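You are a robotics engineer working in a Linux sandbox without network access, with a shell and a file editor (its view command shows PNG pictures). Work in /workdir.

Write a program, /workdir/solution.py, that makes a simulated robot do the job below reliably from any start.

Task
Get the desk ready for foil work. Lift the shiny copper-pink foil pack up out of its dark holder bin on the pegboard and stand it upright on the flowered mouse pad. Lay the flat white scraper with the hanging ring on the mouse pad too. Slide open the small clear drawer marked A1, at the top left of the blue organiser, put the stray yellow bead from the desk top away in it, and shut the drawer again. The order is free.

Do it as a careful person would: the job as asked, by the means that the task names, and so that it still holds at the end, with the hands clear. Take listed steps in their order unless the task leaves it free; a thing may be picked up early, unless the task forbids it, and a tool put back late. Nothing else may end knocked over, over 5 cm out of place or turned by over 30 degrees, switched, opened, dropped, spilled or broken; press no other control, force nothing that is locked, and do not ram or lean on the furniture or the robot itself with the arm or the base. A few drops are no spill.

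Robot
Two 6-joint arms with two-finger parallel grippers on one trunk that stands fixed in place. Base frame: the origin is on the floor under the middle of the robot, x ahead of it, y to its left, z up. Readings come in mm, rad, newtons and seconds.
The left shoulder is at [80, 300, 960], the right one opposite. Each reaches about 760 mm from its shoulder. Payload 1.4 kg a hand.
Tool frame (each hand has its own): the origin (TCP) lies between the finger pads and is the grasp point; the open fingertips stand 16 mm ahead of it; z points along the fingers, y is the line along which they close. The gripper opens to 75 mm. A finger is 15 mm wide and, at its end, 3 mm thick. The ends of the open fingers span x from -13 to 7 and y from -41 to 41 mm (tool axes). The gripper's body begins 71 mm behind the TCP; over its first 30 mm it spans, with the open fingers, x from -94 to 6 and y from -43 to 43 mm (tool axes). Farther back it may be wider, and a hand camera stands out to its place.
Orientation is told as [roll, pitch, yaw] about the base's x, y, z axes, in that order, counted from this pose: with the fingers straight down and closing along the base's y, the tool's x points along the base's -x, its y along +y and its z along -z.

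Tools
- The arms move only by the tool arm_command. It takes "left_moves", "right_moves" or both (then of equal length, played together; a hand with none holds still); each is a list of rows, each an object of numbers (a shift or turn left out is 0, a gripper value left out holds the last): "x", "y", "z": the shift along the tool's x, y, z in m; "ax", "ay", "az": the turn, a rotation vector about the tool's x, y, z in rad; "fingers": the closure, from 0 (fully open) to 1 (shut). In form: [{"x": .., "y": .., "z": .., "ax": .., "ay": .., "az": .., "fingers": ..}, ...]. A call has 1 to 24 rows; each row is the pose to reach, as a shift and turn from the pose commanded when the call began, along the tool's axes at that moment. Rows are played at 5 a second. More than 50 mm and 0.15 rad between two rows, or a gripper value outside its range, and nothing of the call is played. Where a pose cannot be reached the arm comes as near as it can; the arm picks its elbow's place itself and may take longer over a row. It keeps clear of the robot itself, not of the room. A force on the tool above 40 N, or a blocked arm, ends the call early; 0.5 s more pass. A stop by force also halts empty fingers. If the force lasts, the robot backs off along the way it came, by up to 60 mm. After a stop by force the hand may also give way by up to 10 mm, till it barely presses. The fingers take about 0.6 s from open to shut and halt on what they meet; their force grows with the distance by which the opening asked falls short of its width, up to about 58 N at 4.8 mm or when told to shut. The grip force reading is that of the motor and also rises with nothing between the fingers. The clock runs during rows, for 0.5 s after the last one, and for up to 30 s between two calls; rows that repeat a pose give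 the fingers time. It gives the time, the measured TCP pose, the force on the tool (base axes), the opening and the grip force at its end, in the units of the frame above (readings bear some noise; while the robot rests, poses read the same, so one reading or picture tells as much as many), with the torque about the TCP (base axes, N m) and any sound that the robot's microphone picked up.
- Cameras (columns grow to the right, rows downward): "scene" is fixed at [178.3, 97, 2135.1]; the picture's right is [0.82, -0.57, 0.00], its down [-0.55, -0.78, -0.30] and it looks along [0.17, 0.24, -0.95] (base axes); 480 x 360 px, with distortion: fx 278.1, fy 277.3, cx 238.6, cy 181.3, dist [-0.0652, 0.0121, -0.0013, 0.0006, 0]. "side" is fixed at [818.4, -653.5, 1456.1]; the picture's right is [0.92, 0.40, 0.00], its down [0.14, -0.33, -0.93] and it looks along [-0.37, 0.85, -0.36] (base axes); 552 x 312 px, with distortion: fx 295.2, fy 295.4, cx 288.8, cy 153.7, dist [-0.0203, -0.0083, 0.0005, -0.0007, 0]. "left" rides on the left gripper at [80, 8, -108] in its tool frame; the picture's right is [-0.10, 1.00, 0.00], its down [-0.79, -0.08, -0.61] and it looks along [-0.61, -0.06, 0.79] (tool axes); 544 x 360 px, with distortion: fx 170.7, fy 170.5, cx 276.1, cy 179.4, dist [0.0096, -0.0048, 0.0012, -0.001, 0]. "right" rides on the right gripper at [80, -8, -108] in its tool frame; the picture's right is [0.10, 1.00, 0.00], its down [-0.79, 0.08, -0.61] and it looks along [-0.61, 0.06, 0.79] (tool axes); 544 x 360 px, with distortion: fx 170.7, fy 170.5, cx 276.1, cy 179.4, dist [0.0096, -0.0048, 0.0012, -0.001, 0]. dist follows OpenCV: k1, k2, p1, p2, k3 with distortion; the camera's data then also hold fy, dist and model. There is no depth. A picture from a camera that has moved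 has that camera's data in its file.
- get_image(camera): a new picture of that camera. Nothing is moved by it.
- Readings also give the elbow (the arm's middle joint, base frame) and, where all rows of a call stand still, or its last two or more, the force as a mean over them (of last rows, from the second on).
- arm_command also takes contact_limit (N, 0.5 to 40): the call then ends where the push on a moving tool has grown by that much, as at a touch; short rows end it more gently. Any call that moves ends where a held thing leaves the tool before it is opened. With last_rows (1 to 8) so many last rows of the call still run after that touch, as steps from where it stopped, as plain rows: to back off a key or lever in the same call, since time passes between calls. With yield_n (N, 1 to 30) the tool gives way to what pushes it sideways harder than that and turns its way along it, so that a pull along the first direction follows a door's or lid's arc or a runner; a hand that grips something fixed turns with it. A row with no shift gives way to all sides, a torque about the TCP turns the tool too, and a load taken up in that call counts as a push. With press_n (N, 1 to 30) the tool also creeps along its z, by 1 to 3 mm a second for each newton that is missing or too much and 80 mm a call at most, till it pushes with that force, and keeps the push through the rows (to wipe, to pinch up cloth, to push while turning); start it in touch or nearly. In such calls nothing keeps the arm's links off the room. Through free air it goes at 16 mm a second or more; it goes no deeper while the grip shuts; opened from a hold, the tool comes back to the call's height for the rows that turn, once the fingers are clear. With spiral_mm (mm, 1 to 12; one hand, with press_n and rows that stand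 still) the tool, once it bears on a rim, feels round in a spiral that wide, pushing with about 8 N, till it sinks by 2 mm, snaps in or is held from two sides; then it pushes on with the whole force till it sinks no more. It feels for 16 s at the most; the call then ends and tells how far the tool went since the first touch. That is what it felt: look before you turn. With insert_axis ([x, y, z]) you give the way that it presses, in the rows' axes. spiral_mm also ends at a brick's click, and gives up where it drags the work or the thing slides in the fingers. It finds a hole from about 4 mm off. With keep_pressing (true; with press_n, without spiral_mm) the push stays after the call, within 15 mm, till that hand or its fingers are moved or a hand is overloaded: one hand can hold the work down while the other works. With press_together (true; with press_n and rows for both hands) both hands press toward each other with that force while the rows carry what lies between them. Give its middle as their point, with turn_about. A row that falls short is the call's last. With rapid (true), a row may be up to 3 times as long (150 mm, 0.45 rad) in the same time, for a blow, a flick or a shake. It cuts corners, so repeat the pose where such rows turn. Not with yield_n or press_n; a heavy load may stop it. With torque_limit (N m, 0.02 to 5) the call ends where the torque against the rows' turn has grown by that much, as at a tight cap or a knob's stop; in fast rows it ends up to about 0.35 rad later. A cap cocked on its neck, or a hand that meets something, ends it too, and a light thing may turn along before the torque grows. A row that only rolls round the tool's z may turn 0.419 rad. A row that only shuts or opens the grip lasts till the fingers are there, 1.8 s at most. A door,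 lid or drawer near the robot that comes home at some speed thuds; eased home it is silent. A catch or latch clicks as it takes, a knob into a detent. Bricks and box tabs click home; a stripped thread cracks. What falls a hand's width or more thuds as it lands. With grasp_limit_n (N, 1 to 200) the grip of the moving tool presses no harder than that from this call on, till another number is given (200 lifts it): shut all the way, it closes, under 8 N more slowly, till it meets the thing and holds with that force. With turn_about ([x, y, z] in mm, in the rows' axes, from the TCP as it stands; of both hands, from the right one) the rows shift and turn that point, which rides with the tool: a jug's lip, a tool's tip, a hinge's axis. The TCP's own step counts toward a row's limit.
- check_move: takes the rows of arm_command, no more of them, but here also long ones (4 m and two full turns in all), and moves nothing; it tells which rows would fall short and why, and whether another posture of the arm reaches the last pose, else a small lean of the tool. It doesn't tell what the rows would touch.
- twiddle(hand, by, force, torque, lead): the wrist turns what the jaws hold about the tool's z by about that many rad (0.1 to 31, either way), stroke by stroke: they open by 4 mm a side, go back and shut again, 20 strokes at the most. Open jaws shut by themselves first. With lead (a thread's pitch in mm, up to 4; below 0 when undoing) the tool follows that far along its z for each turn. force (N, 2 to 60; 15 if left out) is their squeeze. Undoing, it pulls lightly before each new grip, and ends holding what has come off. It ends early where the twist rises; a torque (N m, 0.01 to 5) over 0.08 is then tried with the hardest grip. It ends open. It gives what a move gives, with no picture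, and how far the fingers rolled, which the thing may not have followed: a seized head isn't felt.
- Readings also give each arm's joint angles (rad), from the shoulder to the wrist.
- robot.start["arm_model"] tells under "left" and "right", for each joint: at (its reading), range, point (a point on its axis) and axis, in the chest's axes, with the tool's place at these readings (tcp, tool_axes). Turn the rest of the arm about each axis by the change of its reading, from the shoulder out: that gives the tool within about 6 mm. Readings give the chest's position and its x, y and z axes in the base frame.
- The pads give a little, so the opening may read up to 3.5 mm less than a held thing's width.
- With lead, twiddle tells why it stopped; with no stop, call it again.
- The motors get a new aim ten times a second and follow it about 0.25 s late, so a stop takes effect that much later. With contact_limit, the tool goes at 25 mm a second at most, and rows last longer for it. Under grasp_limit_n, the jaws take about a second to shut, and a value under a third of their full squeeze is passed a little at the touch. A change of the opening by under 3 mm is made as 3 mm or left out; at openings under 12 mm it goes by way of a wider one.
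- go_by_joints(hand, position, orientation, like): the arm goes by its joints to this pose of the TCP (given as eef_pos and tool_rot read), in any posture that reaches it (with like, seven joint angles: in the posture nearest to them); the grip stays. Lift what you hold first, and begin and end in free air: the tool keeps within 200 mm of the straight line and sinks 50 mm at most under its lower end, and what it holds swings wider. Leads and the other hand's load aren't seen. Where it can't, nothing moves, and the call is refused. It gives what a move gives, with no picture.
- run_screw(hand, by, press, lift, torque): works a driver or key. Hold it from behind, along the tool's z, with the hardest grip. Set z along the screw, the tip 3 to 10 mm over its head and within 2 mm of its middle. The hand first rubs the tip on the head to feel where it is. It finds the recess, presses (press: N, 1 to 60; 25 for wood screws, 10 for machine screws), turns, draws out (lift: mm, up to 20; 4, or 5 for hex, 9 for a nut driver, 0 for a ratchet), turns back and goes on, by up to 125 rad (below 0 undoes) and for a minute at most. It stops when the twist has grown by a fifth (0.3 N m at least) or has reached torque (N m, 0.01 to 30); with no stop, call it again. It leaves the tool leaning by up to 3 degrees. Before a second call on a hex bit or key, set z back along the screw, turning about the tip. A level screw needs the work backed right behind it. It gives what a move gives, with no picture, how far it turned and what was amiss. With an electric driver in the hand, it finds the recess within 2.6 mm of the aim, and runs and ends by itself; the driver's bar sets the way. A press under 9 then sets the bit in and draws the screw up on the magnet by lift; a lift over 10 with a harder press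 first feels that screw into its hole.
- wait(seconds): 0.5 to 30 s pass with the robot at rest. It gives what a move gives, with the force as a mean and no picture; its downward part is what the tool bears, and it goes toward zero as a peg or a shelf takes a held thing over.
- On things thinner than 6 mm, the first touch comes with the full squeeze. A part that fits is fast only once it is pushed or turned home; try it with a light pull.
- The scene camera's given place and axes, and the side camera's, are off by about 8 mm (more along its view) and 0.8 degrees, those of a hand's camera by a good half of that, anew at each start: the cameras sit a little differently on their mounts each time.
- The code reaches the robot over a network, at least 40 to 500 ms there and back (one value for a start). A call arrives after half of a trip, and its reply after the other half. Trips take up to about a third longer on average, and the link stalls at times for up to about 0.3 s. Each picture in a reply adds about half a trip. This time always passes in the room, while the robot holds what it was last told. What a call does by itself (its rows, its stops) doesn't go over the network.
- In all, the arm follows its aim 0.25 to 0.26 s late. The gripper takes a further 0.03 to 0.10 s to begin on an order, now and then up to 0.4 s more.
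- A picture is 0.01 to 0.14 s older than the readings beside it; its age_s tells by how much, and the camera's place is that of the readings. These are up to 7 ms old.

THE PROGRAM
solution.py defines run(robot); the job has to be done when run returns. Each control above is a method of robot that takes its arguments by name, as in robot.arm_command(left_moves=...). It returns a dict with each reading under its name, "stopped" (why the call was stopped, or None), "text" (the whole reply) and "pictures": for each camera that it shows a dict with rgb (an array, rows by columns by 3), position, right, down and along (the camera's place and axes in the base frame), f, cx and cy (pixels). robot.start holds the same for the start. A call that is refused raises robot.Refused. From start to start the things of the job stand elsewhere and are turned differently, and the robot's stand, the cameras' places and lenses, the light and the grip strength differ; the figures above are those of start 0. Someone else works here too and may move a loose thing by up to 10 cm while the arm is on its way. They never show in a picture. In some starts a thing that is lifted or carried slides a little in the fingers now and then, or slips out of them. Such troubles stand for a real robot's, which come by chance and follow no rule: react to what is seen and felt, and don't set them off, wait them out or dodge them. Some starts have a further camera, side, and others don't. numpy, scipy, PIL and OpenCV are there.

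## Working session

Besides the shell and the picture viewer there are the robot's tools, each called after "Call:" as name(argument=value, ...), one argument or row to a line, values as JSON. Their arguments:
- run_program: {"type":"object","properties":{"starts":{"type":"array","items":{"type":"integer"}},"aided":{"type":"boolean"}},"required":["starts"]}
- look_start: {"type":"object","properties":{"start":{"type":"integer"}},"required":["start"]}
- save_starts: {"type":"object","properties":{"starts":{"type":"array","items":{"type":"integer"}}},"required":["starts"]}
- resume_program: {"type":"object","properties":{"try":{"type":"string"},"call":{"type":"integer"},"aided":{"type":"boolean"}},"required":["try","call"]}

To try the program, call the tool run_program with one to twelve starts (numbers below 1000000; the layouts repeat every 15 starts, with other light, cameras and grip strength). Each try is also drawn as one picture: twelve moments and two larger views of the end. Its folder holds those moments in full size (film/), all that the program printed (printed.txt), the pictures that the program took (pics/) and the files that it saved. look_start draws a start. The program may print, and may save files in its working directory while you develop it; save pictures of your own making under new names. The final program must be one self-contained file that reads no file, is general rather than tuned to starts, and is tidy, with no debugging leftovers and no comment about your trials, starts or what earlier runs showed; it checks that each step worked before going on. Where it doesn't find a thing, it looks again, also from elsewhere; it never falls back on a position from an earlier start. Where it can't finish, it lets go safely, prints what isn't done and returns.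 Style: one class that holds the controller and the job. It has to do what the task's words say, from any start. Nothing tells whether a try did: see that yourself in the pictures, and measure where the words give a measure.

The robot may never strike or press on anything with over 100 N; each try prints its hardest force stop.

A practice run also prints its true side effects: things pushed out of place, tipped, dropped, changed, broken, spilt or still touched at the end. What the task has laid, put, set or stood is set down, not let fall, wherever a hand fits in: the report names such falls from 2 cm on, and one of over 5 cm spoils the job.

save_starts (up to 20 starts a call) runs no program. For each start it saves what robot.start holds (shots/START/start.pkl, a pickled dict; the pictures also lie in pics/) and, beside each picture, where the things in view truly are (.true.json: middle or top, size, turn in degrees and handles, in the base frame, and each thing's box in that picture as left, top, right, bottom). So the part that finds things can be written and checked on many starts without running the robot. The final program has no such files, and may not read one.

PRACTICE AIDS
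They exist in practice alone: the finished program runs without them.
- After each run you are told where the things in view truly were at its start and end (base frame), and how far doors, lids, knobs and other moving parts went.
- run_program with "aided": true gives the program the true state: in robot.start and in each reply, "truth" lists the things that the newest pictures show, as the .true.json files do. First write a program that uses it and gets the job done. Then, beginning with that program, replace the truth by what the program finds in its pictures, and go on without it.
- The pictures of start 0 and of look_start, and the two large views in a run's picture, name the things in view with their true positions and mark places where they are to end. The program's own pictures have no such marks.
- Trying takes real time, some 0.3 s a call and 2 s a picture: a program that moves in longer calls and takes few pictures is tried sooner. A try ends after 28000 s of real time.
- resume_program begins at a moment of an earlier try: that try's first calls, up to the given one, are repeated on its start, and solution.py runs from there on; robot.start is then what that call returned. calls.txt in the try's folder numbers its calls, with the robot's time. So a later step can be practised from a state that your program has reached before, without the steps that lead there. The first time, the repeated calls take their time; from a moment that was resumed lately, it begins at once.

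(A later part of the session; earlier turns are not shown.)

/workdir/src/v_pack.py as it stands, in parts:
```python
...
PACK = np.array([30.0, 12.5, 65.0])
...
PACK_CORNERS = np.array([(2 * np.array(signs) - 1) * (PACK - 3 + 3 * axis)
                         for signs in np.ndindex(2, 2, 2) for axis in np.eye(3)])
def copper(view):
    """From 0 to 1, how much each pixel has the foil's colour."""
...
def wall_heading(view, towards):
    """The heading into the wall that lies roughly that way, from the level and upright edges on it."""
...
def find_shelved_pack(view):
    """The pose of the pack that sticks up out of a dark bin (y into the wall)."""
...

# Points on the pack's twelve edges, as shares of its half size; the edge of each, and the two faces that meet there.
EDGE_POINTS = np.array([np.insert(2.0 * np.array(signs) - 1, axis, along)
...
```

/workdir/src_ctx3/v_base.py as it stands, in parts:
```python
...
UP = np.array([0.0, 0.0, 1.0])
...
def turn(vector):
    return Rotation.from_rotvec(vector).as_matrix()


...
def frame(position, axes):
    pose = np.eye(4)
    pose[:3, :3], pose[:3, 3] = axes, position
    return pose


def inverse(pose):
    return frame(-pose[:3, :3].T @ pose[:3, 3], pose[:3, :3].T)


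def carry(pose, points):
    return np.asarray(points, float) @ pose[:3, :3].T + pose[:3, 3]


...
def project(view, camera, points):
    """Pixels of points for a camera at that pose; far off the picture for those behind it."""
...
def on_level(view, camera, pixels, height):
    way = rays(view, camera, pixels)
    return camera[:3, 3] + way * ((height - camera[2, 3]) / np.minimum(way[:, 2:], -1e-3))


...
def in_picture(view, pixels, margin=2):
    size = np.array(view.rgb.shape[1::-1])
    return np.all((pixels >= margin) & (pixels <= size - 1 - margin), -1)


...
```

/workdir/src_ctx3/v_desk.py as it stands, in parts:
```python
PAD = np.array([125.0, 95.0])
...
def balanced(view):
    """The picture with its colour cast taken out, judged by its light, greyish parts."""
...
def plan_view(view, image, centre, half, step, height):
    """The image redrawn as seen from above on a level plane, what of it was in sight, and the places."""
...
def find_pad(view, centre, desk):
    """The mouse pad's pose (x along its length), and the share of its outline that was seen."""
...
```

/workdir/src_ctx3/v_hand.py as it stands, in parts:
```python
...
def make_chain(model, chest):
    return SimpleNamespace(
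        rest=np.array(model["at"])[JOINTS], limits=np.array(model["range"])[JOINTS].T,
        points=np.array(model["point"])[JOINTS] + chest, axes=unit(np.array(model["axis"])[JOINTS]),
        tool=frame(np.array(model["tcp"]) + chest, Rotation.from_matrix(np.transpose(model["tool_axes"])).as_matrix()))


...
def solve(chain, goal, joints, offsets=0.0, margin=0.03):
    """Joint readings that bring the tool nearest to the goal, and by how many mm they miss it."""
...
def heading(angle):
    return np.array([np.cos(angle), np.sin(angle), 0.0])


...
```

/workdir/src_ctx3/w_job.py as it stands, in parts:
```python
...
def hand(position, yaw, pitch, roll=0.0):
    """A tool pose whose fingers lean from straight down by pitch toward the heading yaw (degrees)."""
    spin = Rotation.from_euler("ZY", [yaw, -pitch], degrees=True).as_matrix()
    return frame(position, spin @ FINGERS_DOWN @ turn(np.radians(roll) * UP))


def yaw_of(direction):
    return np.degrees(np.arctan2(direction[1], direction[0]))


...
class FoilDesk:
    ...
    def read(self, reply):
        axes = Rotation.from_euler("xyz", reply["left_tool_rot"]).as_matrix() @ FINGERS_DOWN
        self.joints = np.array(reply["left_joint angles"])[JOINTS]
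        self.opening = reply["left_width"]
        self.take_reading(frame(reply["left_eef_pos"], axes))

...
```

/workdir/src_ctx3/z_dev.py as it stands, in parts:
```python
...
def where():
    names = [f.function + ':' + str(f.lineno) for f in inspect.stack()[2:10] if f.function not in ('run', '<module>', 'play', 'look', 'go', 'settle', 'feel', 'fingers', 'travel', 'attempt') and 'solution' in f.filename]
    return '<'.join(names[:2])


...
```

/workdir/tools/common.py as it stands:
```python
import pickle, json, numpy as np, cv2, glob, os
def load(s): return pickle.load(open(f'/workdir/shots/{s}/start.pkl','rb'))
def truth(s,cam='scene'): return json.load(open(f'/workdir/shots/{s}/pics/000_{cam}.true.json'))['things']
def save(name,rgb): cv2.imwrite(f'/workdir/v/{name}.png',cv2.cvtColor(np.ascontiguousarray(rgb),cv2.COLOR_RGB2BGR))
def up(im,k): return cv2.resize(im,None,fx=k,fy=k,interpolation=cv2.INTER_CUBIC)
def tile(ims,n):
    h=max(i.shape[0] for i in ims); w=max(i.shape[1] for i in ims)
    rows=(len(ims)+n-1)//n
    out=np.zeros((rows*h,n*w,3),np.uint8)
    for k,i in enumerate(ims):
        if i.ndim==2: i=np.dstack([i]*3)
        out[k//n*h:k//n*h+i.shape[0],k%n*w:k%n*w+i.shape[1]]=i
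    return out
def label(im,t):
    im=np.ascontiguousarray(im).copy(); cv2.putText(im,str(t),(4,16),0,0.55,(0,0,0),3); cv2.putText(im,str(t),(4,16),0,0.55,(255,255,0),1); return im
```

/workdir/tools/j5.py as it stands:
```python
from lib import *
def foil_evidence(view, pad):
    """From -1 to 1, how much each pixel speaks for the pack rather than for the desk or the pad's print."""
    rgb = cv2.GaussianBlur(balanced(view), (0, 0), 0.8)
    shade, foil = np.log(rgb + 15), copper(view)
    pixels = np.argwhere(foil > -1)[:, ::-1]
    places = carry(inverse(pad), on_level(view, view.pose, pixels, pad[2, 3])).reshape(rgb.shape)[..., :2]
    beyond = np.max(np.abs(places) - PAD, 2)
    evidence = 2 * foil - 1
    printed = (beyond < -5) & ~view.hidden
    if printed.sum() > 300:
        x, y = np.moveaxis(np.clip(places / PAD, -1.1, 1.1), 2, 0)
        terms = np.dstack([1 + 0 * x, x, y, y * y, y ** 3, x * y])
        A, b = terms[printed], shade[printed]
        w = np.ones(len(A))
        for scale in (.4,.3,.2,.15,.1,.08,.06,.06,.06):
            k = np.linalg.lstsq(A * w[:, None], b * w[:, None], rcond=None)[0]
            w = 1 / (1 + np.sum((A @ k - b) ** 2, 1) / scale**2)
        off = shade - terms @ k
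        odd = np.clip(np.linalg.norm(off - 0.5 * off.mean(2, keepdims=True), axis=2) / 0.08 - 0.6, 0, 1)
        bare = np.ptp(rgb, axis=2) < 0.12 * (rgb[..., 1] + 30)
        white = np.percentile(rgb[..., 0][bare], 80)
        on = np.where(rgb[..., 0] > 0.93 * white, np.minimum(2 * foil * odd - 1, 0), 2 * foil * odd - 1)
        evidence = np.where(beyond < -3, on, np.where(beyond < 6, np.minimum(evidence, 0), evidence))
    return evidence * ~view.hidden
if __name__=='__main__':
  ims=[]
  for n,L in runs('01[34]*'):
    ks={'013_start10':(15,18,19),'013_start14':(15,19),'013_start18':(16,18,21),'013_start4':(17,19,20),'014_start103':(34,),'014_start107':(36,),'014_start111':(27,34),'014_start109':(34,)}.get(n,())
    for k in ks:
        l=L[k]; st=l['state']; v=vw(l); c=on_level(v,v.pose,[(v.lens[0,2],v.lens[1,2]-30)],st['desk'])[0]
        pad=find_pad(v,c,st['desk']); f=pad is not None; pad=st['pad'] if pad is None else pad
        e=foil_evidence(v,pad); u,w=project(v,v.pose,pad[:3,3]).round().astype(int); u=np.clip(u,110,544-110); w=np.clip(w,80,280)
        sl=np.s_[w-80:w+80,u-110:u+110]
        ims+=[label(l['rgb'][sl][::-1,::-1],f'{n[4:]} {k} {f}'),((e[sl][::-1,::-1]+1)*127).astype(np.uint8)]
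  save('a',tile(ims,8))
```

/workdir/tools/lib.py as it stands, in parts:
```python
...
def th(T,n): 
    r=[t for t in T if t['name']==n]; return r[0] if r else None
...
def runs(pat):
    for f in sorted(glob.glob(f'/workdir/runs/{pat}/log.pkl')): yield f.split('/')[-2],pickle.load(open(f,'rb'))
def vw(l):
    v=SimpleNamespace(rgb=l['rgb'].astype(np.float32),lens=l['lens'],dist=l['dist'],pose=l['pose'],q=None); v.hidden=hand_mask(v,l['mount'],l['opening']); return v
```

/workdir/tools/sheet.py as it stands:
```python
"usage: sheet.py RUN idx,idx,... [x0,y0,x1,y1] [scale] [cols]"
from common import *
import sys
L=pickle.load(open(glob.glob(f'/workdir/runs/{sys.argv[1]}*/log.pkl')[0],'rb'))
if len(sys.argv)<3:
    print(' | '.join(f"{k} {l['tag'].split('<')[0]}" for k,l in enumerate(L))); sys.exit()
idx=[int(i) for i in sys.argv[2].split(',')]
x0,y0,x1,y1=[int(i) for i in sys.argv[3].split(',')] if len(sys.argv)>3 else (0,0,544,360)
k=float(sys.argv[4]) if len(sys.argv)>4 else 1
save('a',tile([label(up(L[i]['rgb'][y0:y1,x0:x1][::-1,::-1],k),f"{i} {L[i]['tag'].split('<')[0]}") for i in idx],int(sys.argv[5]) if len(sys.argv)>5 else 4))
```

View /workdir/v/a.png

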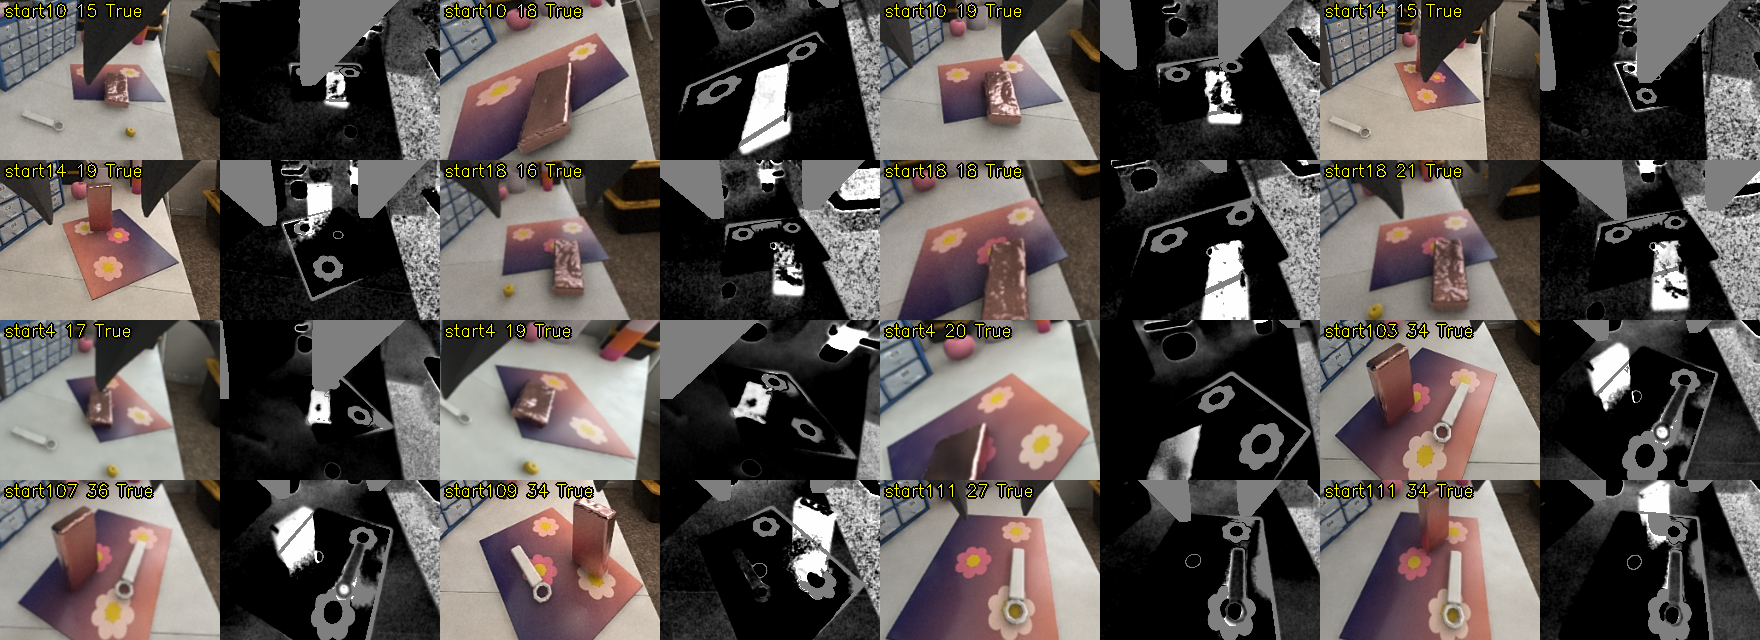

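```bash
cd /workdir; python - <<'E'
p='src/v_pack.py'; s=open(p).read()
s=s[:s.index("# Points on the pack's twelve edges")]
s+='''def foil_evidence(view, pad):
    """Two images: where foil shows against the desk or the pad's even print, and where that can be told."""
    rgb = cv2.GaussianBlur(balanced(view), (0, 0), 0.8)
    shade, foil = np.log(rgb + 15), copper(view)
    pixels = np.argwhere(foil > -1)[:, ::-1]
    places = carry(inverse(pad), on_level(view, view.pose, pixels, pad[2, 3])).reshape(rgb.shape)[..., :2]
    beyond = np.max(np.abs(places) - PAD, 2)
    printed = (beyond < -5) & ~view.hidden
    if printed.sum() > 300:
        x, y = np.moveaxis(np.clip(places / PAD, -1.1, 1.1), 2, 0)
        terms, weight = np.dstack([1 + 0 * x, x, y, y * y, y ** 3, x * y]), np.ones((printed.sum(), 1))
        for scale in np.geomspace(0.4, 0.05, 9):
            off = shade - terms @ np.linalg.lstsq(terms[printed] * weight, shade[printed] * weight, rcond=None)[0]
            weight = 1 / (1 + np.sum(off[printed] ** 2, 1, keepdims=True) / scale ** 2)
        odd = np.clip(np.linalg.norm(off - 0.5 * off.mean(2, keepdims=True), axis=2) / 0.08 - 0.6, 0, 1)
        foil = np.where(beyond < 6, foil * odd * (rgb[..., 0] < 0.9 * np.percentile(rgb[..., 0], 88)), foil)
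    foil = cv2.morphologyEx(foil.astype(np.float32), cv2.MORPH_OPEN, np.ones((3, 3)))
    foil = cv2.morphologyEx(foil, cv2.MORPH_CLOSE, np.ones((9, 9)))
    return np.dstack([foil * ~view.hidden, ~view.hidden]).astype(np.float32)


def silhouette_score(view, pose):
    """How much more foil shows inside the pack's outline at that pose than just around it."""
    sums = []
    for corners in (PACK_CORNERS, PACK_CORNERS + 10 * np.sign(PACK_CORNERS)):
        hull = cv2.convexHull((16 * project(view, view.pose, carry(pose, corners))).round().astype(np.int32))
        mask = cv2.fillConvexPoly(np.zeros(view.hidden.shape, np.uint8), hull, 1, shift=4)
        sums.append(np.r_[np.array(cv2.mean(view.foil, mask)[:2]) * cv2.countNonZero(mask), cv2.contourArea(hull) / 256])
    inside, around = (foil / max(seen, 0.75 * area, 1) for foil, seen, area in (sums[0], sums[1] - sums[0]))
    return inside - around


def find_loose_pack(views, centre, desk):
    """The pose of the pack, standing, lying flat or lying on its side, that suits all the views."""
    found = []
    for posture in (np.eye(3), turn([np.pi / 2, 0, 0]), turn([0, np.pi / 2, 0])):
        height = desk + 1.5 + np.abs(posture[2]) @ PACK

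        def placed(x):
            return frame((x[0], x[1], height), turn(x[2] * UP) @ posture)

        def miss(x):
            return -np.mean([silhouette_score(view, placed(x)) for view in views])

        foil, seen, places = plan_view(views[-1], views[-1].foil[..., 0], centre, 320, 4.0, height)
        blobs = cv2.GaussianBlur(foil * seen, (0, 0), 6) - cv2.GaussianBlur(foil * seen, (0, 0), 16)
        peaks = np.argwhere((blobs == cv2.dilate(blobs, np.ones((15, 15)))) & (blobs > 0.1))
        starts = [np.r_[places[r, c, :2], angle] for r, c in peaks for angle in np.arange(12) * np.pi / 12]
        for start in sorted(starts, key=miss)[:3]:
            fit = minimize(miss, start, method="Nelder-Mead", options={
                "initial_simplex": start + np.vstack([np.zeros(3), np.diag([12, 12, 0.2])]), "xatol": 0.3, "fatol": 0.01})
            found.append((-fit.fun, placed(fit.x)))
    score, pose = max(found, key=lambda f: f[0], default=(0, None))
    views[-1].q = (round(score, 2), pose)
    return pose if score > 0.5 else None
'''
open(p,'w').write(s)
E
cd tools; cat > i3.py <<'E'
from lib import *
import sys
from multiprocessing import Pool
def one(a):
    n,L=a; out=[]; prev=None
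    for k,l in enumerate(L):
        T=th(l['truth'] or [],'foil flake pack'); st=l['state']
        loose=(n.startswith('013') and k>=15) or (st.get('pack') is not None and k==len(L)-1)
        if st.get('load') or st.get('desk') is None or st.get('pad') is None or not(loose or k in(22,27)) or l['tool'][2,3]>1100: continue
        v=vw(l); t=time.time(); c=on_level(v,v.pose,[(v.lens[0,2],v.lens[1,2]-30)],st['desk'])[0]
        pad=find_pad(v,c,st['desk']); pad=st['pad'] if pad is None else pad
        v.foil=foil_evidence(v,pad); txt=f'{k}:'
        for views in ([[v]]+([[prev,v]] if prev is not None and n.startswith('013') else [])):
            r=find_loose_pack(views,c,st['desk']); s,p=v.q
            if len(views)==1: got=r is not None
            if T and T['centre'][2]<900 and p is not None:
                P=th(l['truth'],'mouse pad'); off=pad[:3,3]-P['centre'] if P else np.zeros(3)
                e=p[:3,3]-off-T['centre']; ya=(yaw_of(p[:3,0] if abs(p[2,0])<.5 else p[:3,2])-T['yaw']+45)%90-45
                ok=np.linalg.norm(e[:2])<25 and abs(e[2])<9
                txt+=f" {s:.2f}"+(f" e{np.linalg.norm(e[:2]):.0f} a{ya:.0f}" if ok else f" X{np.linalg.norm(e[:2]):.0f},{e[2]:.0f}")
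            else: txt+=f"[{s:.2f}]"
        if got: prev=v
        out.append(txt)
    return n+' '+' | '.join(out)+(f' {time.time()-t:.1f}s' if out else '')
with Pool(2) as P:
    for r in P.imap(one,runs(sys.argv[1])): print(r)
E
OMP_NUM_THREADS=1 python i3.py '01[34]*'
```

```text
013_start10 15: 0.57 X8,14 | 16: 0.77 e3 a1 0.70 e5 a2 | 17: 0.28 X786,14 0.34 X62,50 | 18: 0.54 X489,50 0.35 X648,14 | 19: 0.43 X53,-3 0.48 X35,14 | 20: 0.18 X768,-3 0.09 X768,-3 | 21: 0.49 X79,50 0.67 e6 a2 | 22: 0.61 X401,-3 0.72 e3 a0 1.5s
013_start14 15: 0.22 X248,-38 | 16: 0.62 X72,-56 | 17: 373.84 X803,-4 186.92 X803,-4 | 18: 0.52 X390,-38 0.44 X374,-38 | 19: 0.66 X412,-38 0.65 e12 a6 | 20: 0.20 X875,-56 0.10 X875,-56 1.1s
013_start16 15: 0.27 X851,-0 | 16: 0.53 X1161,-18 | 17: 1605.05 X89,34 802.53 X89,34 | 18: 0.56 X1129,-0 0.49 X1104,-0 | 19: 0.73 X1165,-18 0.55 X1162,-18 | 20: 0.66 e10 a-5 0.33 e10 a-5 | 21: 0.76 e11 a-5 0.71 e11 a-5 | 22: 0.70 e8 a-5 0.71 e10 a-5 | 23: 0.80 e12 a-4 0.74 e11 a-5 | 24: 0.76 e9 a-5 0.77 e10 a-5 | 25: 3580.99 X124,34 1790.53 X124,34 1.7s
013_start18 15: 0.26 X26,-3 | 16: 0.50 e5 a2 | 17: 497.99 X671,50 | 18: 0.53 X591,14 0.27 X591,14 | 19: 0.30 X233,14 0.26 X55,14 | 20: 0.20 X708,14 0.10 X708,14 | 21: 0.70 e2 a-0 0.75 e2 a1 1.5s
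013_start4 17: 0.69 X13,14 | 18: 0.69 e8 a2 0.67 e9 a1 | 19: 0.54 e5 a-7 0.59 e19 a0 | 20: 0.64 X519,14 0.55 X507,14 | 21: 0.69 e8 a1 479.91 X40,-3 | 22: 0.17 X721,14 0.08 X721,14 | 23: 0.72 e9 a3 0.70 e8 a2 1.3s
013_start8 18: 0.21 X672,52 | 19: 0.53 X1034,0 | 20: 0.76 e11 a-0 0.38 e11 a-0 | 21: 0.47 X1086,18 0.33 X987,18 | 22: 0.35 X942,52 0.40 X1007,18 | 23: 0.75 e4 a-1 0.75 e4 a-1 | 24: 0.39 X740,52 0.19 X740,52 | 25: 0.76 e2 a-1 0.75 e2 a-0 | 26: 0.80 e2 a-0 0.78 e2 a-0 | 27: 0.79 e1 a-0 0.79 e1 a-0 | 28: 0.81 e1 a-1 0.80 e1 a0 | 29: 0.82 e4 a0 0.80 e3 a-1 1.3s
014_start100 22:[0.63] | 27:[1346.20] | 34: 0.54 e21 a16 0.8s
014_start101 27:[1507.79] | 34: 0.70 e21 a18 0.8s
014_start102 22:[0.68] | 27:[0.64] | 34: 0.62 e24 a-32 0.7s
014_start103 22:[0.66] | 27:[953.33] | 34: 0.65 X35,-4 0.7s
014_start104 22:[0.53] | 27:[26112.14] 1.0s
014_start105 22:[0.63] | 27:[958.60] | 34: 0.66 e14 a-18 0.8s
014_start106 22:[0.60] | 27:[0.67] | 34: 0.62 e6 a27 0.7s
014_start107 22:[0.00] | 27:[0.00] | 36: 0.65 X31,-4 0.7s
014_start108 22:[0.54] | 35: 0.45 X453,-56 0.8s
014_start109 22:[0.62] | 27:[776.12] | 34: 0.50 X53,-38 0.7s
014_start110 22:[0.47] | 27:[0.65] | 34: 0.68 e7 a14 0.7s
014_start111 22:[0.68] | 27:[1177.59] | 34: 0.67 X369,-56 0.7s
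```

```bash
cd /workdir; python - <<'E'
p='src/v_pack.py'; s=open(p).read()
s=s.replace('''"""Two images: where foil shows against the desk or the pad's even print, and where that can be told."""''','''"""Three images: where foil shows against the desk or the pad's even print, where these show, and what is seen."""''')
s=s.replace('''    return np.dstack([foil * ~view.hidden, ~view.hidden]).astype(np.float32)
''','''    bare = (np.ptp(rgb, axis=2) < 0.16 * (rgb[..., 1] + 30)) & (rgb[..., 1] > 0.4 * np.percentile(rgb, 85))
    ground = (1 - foil) * np.where(bare | (beyond < 8), 1, 0.4)
    return (np.dstack([foil, ground, np.ones_like(foil)]) * ~view.hidden[..., None]).astype(np.float32)
''')
a=s.index('def silhouette_score'); b=s.index('def find_loose_pack')
s=s[:a]+'''def silhouette_score(view, pose):
    """How well the pack's outline at that pose is filled with foil and has the desk or the pad around it."""
    sums = []
    for corners in (PACK_CORNERS, PACK_CORNERS + 10 * np.sign(PACK_CORNERS)):
        pixels = project(view, view.pose, carry(pose, corners))
        if not in_picture(view, pixels, -150).all():
            return 0.0
        hull = cv2.convexHull((16 * pixels).round().astype(np.int32))
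        mask = cv2.fillConvexPoly(np.zeros(view.hidden.shape, np.uint8), hull, 1, shift=4)
        sums.append(np.r_[np.array(cv2.mean(view.foil, mask)[:3]) * cv2.countNonZero(mask), cv2.contourArea(hull) / 256])
    inside, around = (part / max(part[2], 0.75 * part[3], 1) for part in (sums[0], sums[1] - sums[0]))
    return inside[0] + around[1] - 1


'''+s[b:]
open(p,'w').write(s)
E
cd tools; OMP_NUM_THREADS=1 python i3.py '01[34]*'
```

```text
013_start10 15: 0.56 X11,14 | 16: 0.78 e3 a1 0.70 e4 a0 | 17: 0.28 X146,50 0.33 X61,50 | 18: 0.17 X171,50 0.13 X163,50 | 19: 0.42 X54,-3 0.42 X43,-3 | 20: 0.19 X732,14 0.09 X732,14 | 21: 0.44 X42,14 0.43 X18,14 | 22: 0.68 e3 a2 0.73 e3 a1 1.6s
013_start14 15: 0.12 X56,-56 | 16: 0.60 X66,-56 | 17: 0.54 e8 a28 0.42 e22 a32 | 18: 0.34 X407,-38 0.20 X382,-38 | 19: 0.53 e9 a5 0.53 e4 a11 | 20: 0.14 X871,-56 0.07 X871,-56 1.0s
013_start16 15: 0.10 X859,-18 | 16: 0.27 X1129,-0 | 17: 0.23 X44,-18 | 18: 0.45 X1172,-18 | 19: 0.28 X1160,-18 | 20: 0.66 e10 a-5 | 21: 0.64 e10 a-6 0.64 e9 a-5 | 22: 0.70 e9 a-5 0.66 e10 a-6 | 23: 0.79 e12 a-4 0.73 e11 a-5 | 24: 0.76 e9 a-6 0.76 e11 a-5 | 25: 0.71 e12 a-2 0.71 e11 a-5 1.3s
013_start18 15: 0.26 X27,-3 | 16: 0.50 e5 a1 | 17: 0.16 X725,14 | 18: 0.66 e23 a5 | 19: 0.05 X178,-3 0.03 X249,-3 | 20: 0.20 X709,14 0.10 X709,14 | 21: 0.70 e2 a-1 0.56 e3 a4 1.5s
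013_start4 17: 0.69 X13,14 | 18: 0.69 e8 a2 0.67 e9 a1 | 19: 0.54 e5 a-7 0.59 e19 a0 | 20: 0.42 X521,14 0.26 X513,14 | 21: 0.69 e8 a1 0.60 e5 a-1 | 22: 0.11 X703,14 0.06 X703,14 | 23: 0.72 e9 a3 0.70 e8 a2 1.4s
013_start8 18: 0.09 X744,0 | 19: 0.25 X996,18 | 20: 0.56 e10 a-1 | 21: 0.10 X1126,0 0.06 X771,52 | 22: 0.10 X741,0 0.05 X719,18 | 23: 0.57 e4 a-1 0.55 e5 a-1 | 24: 0.25 X593,0 0.12 X593,0 | 25: 0.58 e2 a-1 0.57 e3 a-0 | 26: 0.58 e3 a-0 0.58 e2 a-0 | 27: 0.59 e0 a-0 0.58 e2 a-0 | 28: 0.69 e2 a1 0.64 e1 a2 | 29: 0.62 e4 a-0 0.65 e3 a-0 1.1s
014_start100 22:[0.06] | 27:[0.08] | 34: 0.52 e14 a16 0.7s
014_start101 27:[0.22] | 34: 0.69 e22 a18 0.8s
014_start102 22:[0.05] | 27:[0.07] | 34: 0.60 e23 a-29 0.7s
014_start103 22:[0.11] | 27:[0.23] | 34: 0.60 X29,-4 0.8s
014_start104 22:[0.20] | 27:[0.12] 0.5s
014_start105 22:[0.07] | 27:[0.27] | 34: 0.64 e11 a22 0.7s
014_start106 22:[0.28] | 27:[0.32] | 34: 0.61 e5 a5 0.8s
014_start107 22:[0.00] | 27:[0.00] | 36: 0.64 X31,-4 0.7s
014_start108 22:[0.22] | 35: 0.47 X106,-56 0.8s
014_start109 22:[0.17] | 27:[0.23] | 34: 0.55 e9 a-11 0.9s
014_start110 22:[0.26] | 27:[0.24] | 34: 0.61 e6 a18 0.7s
014_start111 22:[0.13] | 27:[0.13] | 34: 0.51 X154,-56 0.8s
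```

```bash
cd /workdir/tools; cat > j6.py <<'E'
from lib import *
d=load(0); ch=make_chain(d['arm_model']['left'],np.array(d['chest position'])); print(np.degrees(ch.limits))
sh=ch.points[0]
def ok(p):
    for seed in (0,2,-2):
        q=ch.rest.copy(); q[5]=seed
        if solve(ch,p,q)[1]<1: return True
    return False
print('pick: rows radius, cols yaw off radial 0..180; list of pitches')
for r in (450,550,620,680,740):
    pt=np.r_[sh[:2],735+18]+r*heading(np.radians(-40))
    print(r,[ (y,[p for p in (-45,-30,-15,-5,10,25,40) if ok(hand(pt,-40+y,p))]) for y in (0,45,90,135,160,180)])
print('place')
for r in (550,620,680):
    pt=np.r_[sh[:2],735+105]+r*heading(np.radians(-40))
    print(r,[ (y,[p for p in (-80,-65,-50,45,60,75) if ok(hand(pt,-40+y,p))]) for y in (0,30,60,120,150,180)])
E
python j6.py
```

```text
[[-148.  -88.    2.  -88.    2. -118.]
 [ 173.  118.  175.   88.  178.  118.]]
pick: rows radius, cols yaw off radial 0..180; list of pitches
450 [(0, [-5, 10, 25, 40]), (45, [-15, -5, 10, 25, 40]), (90, [-45, -30, -15, -5, 10, 25, 40]), (135, []), (160, []), (180, [])]
550 [(0, [25, 40]), (45, [25, 40]), (90, []), (135, []), (160, []), (180, [])]
620 [(0, [40]), (45, [40]), (90, []), (135, []), (160, []), (180, [])]
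680 [(0, []), (45, []), (90, []), (135, []), (160, []), (180, [])]
740 [(0, []), (45, []), (90, []), (135, []), (160, []), (180, [])]
place
550 [(0, [45, 60, 75]), (30, [45, 60, 75]), (60, [45, 60, 75]), (120, [-50]), (150, []), (180, [])]
620 [(0, [45, 60, 75]), (30, [45, 60, 75]), (60, [60, 75]), (120, [-50]), (150, []), (180, [])]
680 [(0, [60, 75]), (30, [60, 75]), (60, []), (120, []), (150, []), (180, [])]
```

```bash
cd /workdir/tools; cat > j7.py <<'E'
from lib import *
from multiprocessing import Pool
def one(a):
    n,L=a; out=[]
    for k,l in enumerate(L):
        if l['tool'][2,3]<1150 or l['state'].get('load'): continue
        v=vw(l); p=find_shelved_pack(v); T=th(l['truth'],'foil flake pack')
        if p is None: out.append(f'{k} None'); continue
        d=p[:3,3]-v.pose[:3,3]; tw=np.arctan2(d[1],d[0])
        out.append(f"{k}: wall {np.degrees(wall_heading(v,tw)):.0f} fit {yaw_of(p[:3,1]):.0f} e{np.round(turn(-np.pi/4*UP)@(p[:3,3]-T['centre'])).astype(int).tolist()}")
    return n+' '+' | '.join(out)
with Pool(2) as P:
    for r in P.imap(one,runs('01[24]*')): print(r)
E
OMP_NUM_THREADS=1 python j7.py; python sheet.py 014_start102 29,30,31,32 0,0,544,360 1.3 2
```

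```text
012_start11 33: wall 45 fit 46 e[21, -1, 5] | 34: wall 45 fit 45 e[-2, -3, -2] | 35: wall 44 fit 46 e[-1, -4, -2] | 36: wall 44 fit 45 e[0, -5, -2]
012_start12 29: wall 47 fit 47 e[26, 0, -5] | 30: wall 45 fit 45 e[17, -3, -2] | 31: wall 45 fit 45 e[6, -4, -7] | 32: wall 44 fit 45 e[7, -4, -7]
012_start2 29: wall 45 fit 46 e[19, -1, 3] | 30: wall 44 fit 45 e[2, -2, -1] | 31: wall 44 fit 45 e[2, -2, -1] | 32: wall 43 fit 44 e[3, -4, -1]
012_start4 
012_start6 29: wall 44 fit 44 e[31, 2, 9] | 30: wall 45 fit 45 e[1, 1, 2] | 31: wall 45 fit 45 e[-2, -2, 1] | 32: wall 45 fit 44 e[-1, -2, 1]
012_start7 29: wall 45 fit 45 e[27, 6, 14] | 30: wall 45 fit 45 e[-8, -2, 0] | 31: wall 44 fit 45 e[-8, -4, 1] | 32: wall 45 fit 45 e[-6, -5, 1]
012_start8 
012_start9 29: wall 45 fit 45 e[1, -1, -4] | 30: wall 45 fit 45 e[1, 0, 0] | 31: wall 45 fit 45 e[2, -2, 0] | 32: wall 45 fit 45 e[2, -2, 0]
014_start100 29: wall 45 fit 45 e[13, -5, 2] | 30: wall 44 fit 44 e[6, -4, 2] | 31: wall 45 fit 45 e[5, -3, 2] | 32: wall 45 fit 44 e[4, -3, 0]
014_start101 29: wall 45 fit 45 e[16, -2, -1] | 30: wall 45 fit 45 e[-1, -3, -4] | 31: wall 45 fit 45 e[0, -5, -3] | 32: wall 44 fit 35 e[0, -6, -2]
014_start102 29: wall 45 fit 45 e[19, -3, -6] | 30: wall 45 fit 45 e[4, -5, -3] | 31: wall 45 fit 45 e[5, -4, -2] | 32: wall 45 fit 30 e[4, -5, 0]
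014_start103 29: wall 45 fit 44 e[10, 14, 2] | 30: wall 46 fit 45 e[-9, 16, -1] | 31: wall 46 fit 43 e[-7, 15, -1] | 32: wall 45 fit 43 e[-6, 16, 0]
014_start104 
014_start105 29: wall 45 fit 45 e[3, 0, 5] | 30: wall 45 fit 45 e[-10, 2, 3] | 31: wall 44 fit 44 e[-10, 0, 3] | 32: wall 45 fit 45 e[-8, 0, 3]
014_start106 29: wall 46 fit 47 e[42, 8, 3] | 30: wall 46 fit 46 e[3, -8, -1] | 31: wall 46 fit 46 e[4, -11, -1] | 32: wall 44 fit 45 e[6, -12, 1]
014_start107 31: wall 45 fit 45 e[19, -2, 5] | 32: wall 45 fit 45 e[5, 0, 2] | 33: wall 45 fit 45 e[5, -1, 2] | 34: wall 45 fit 44 e[6, -3, 1]
014_start108 30: wall 45 fit 45 e[17, -9, -5] | 31: wall 45 fit 45 e[18, -9, -1] | 32: wall 45 fit 45 e[3, -9, -7] | 33: wall 45 fit 45 e[5, -9, -7]
014_start109 29: wall 45 fit 45 e[32, -3, -2] | 30: wall 45 fit 45 e[18, -9, 0] | 31: wall 45 fit 43 e[7, -13, -5] | 32: wall 44 fit 42 e[8, -13, -4]
014_start110 29: wall 46 fit 46 e[16, 0, 2] | 30: wall 45 fit 45 e[-3, 2, -1] | 31: wall 45 fit 45 e[-2, 2, -1] | 32: wall 45 fit 45 e[-1, 2, -1]
014_start111 29: wall 45 fit 45 e[17, 1, 4] | 30: wall 45 fit 44 e[-6, 0, 0] | 31: wall 45 fit 44 e[-5, -2, 0] | 32: wall 44 fit 44 e[-4, -2, 1]
```

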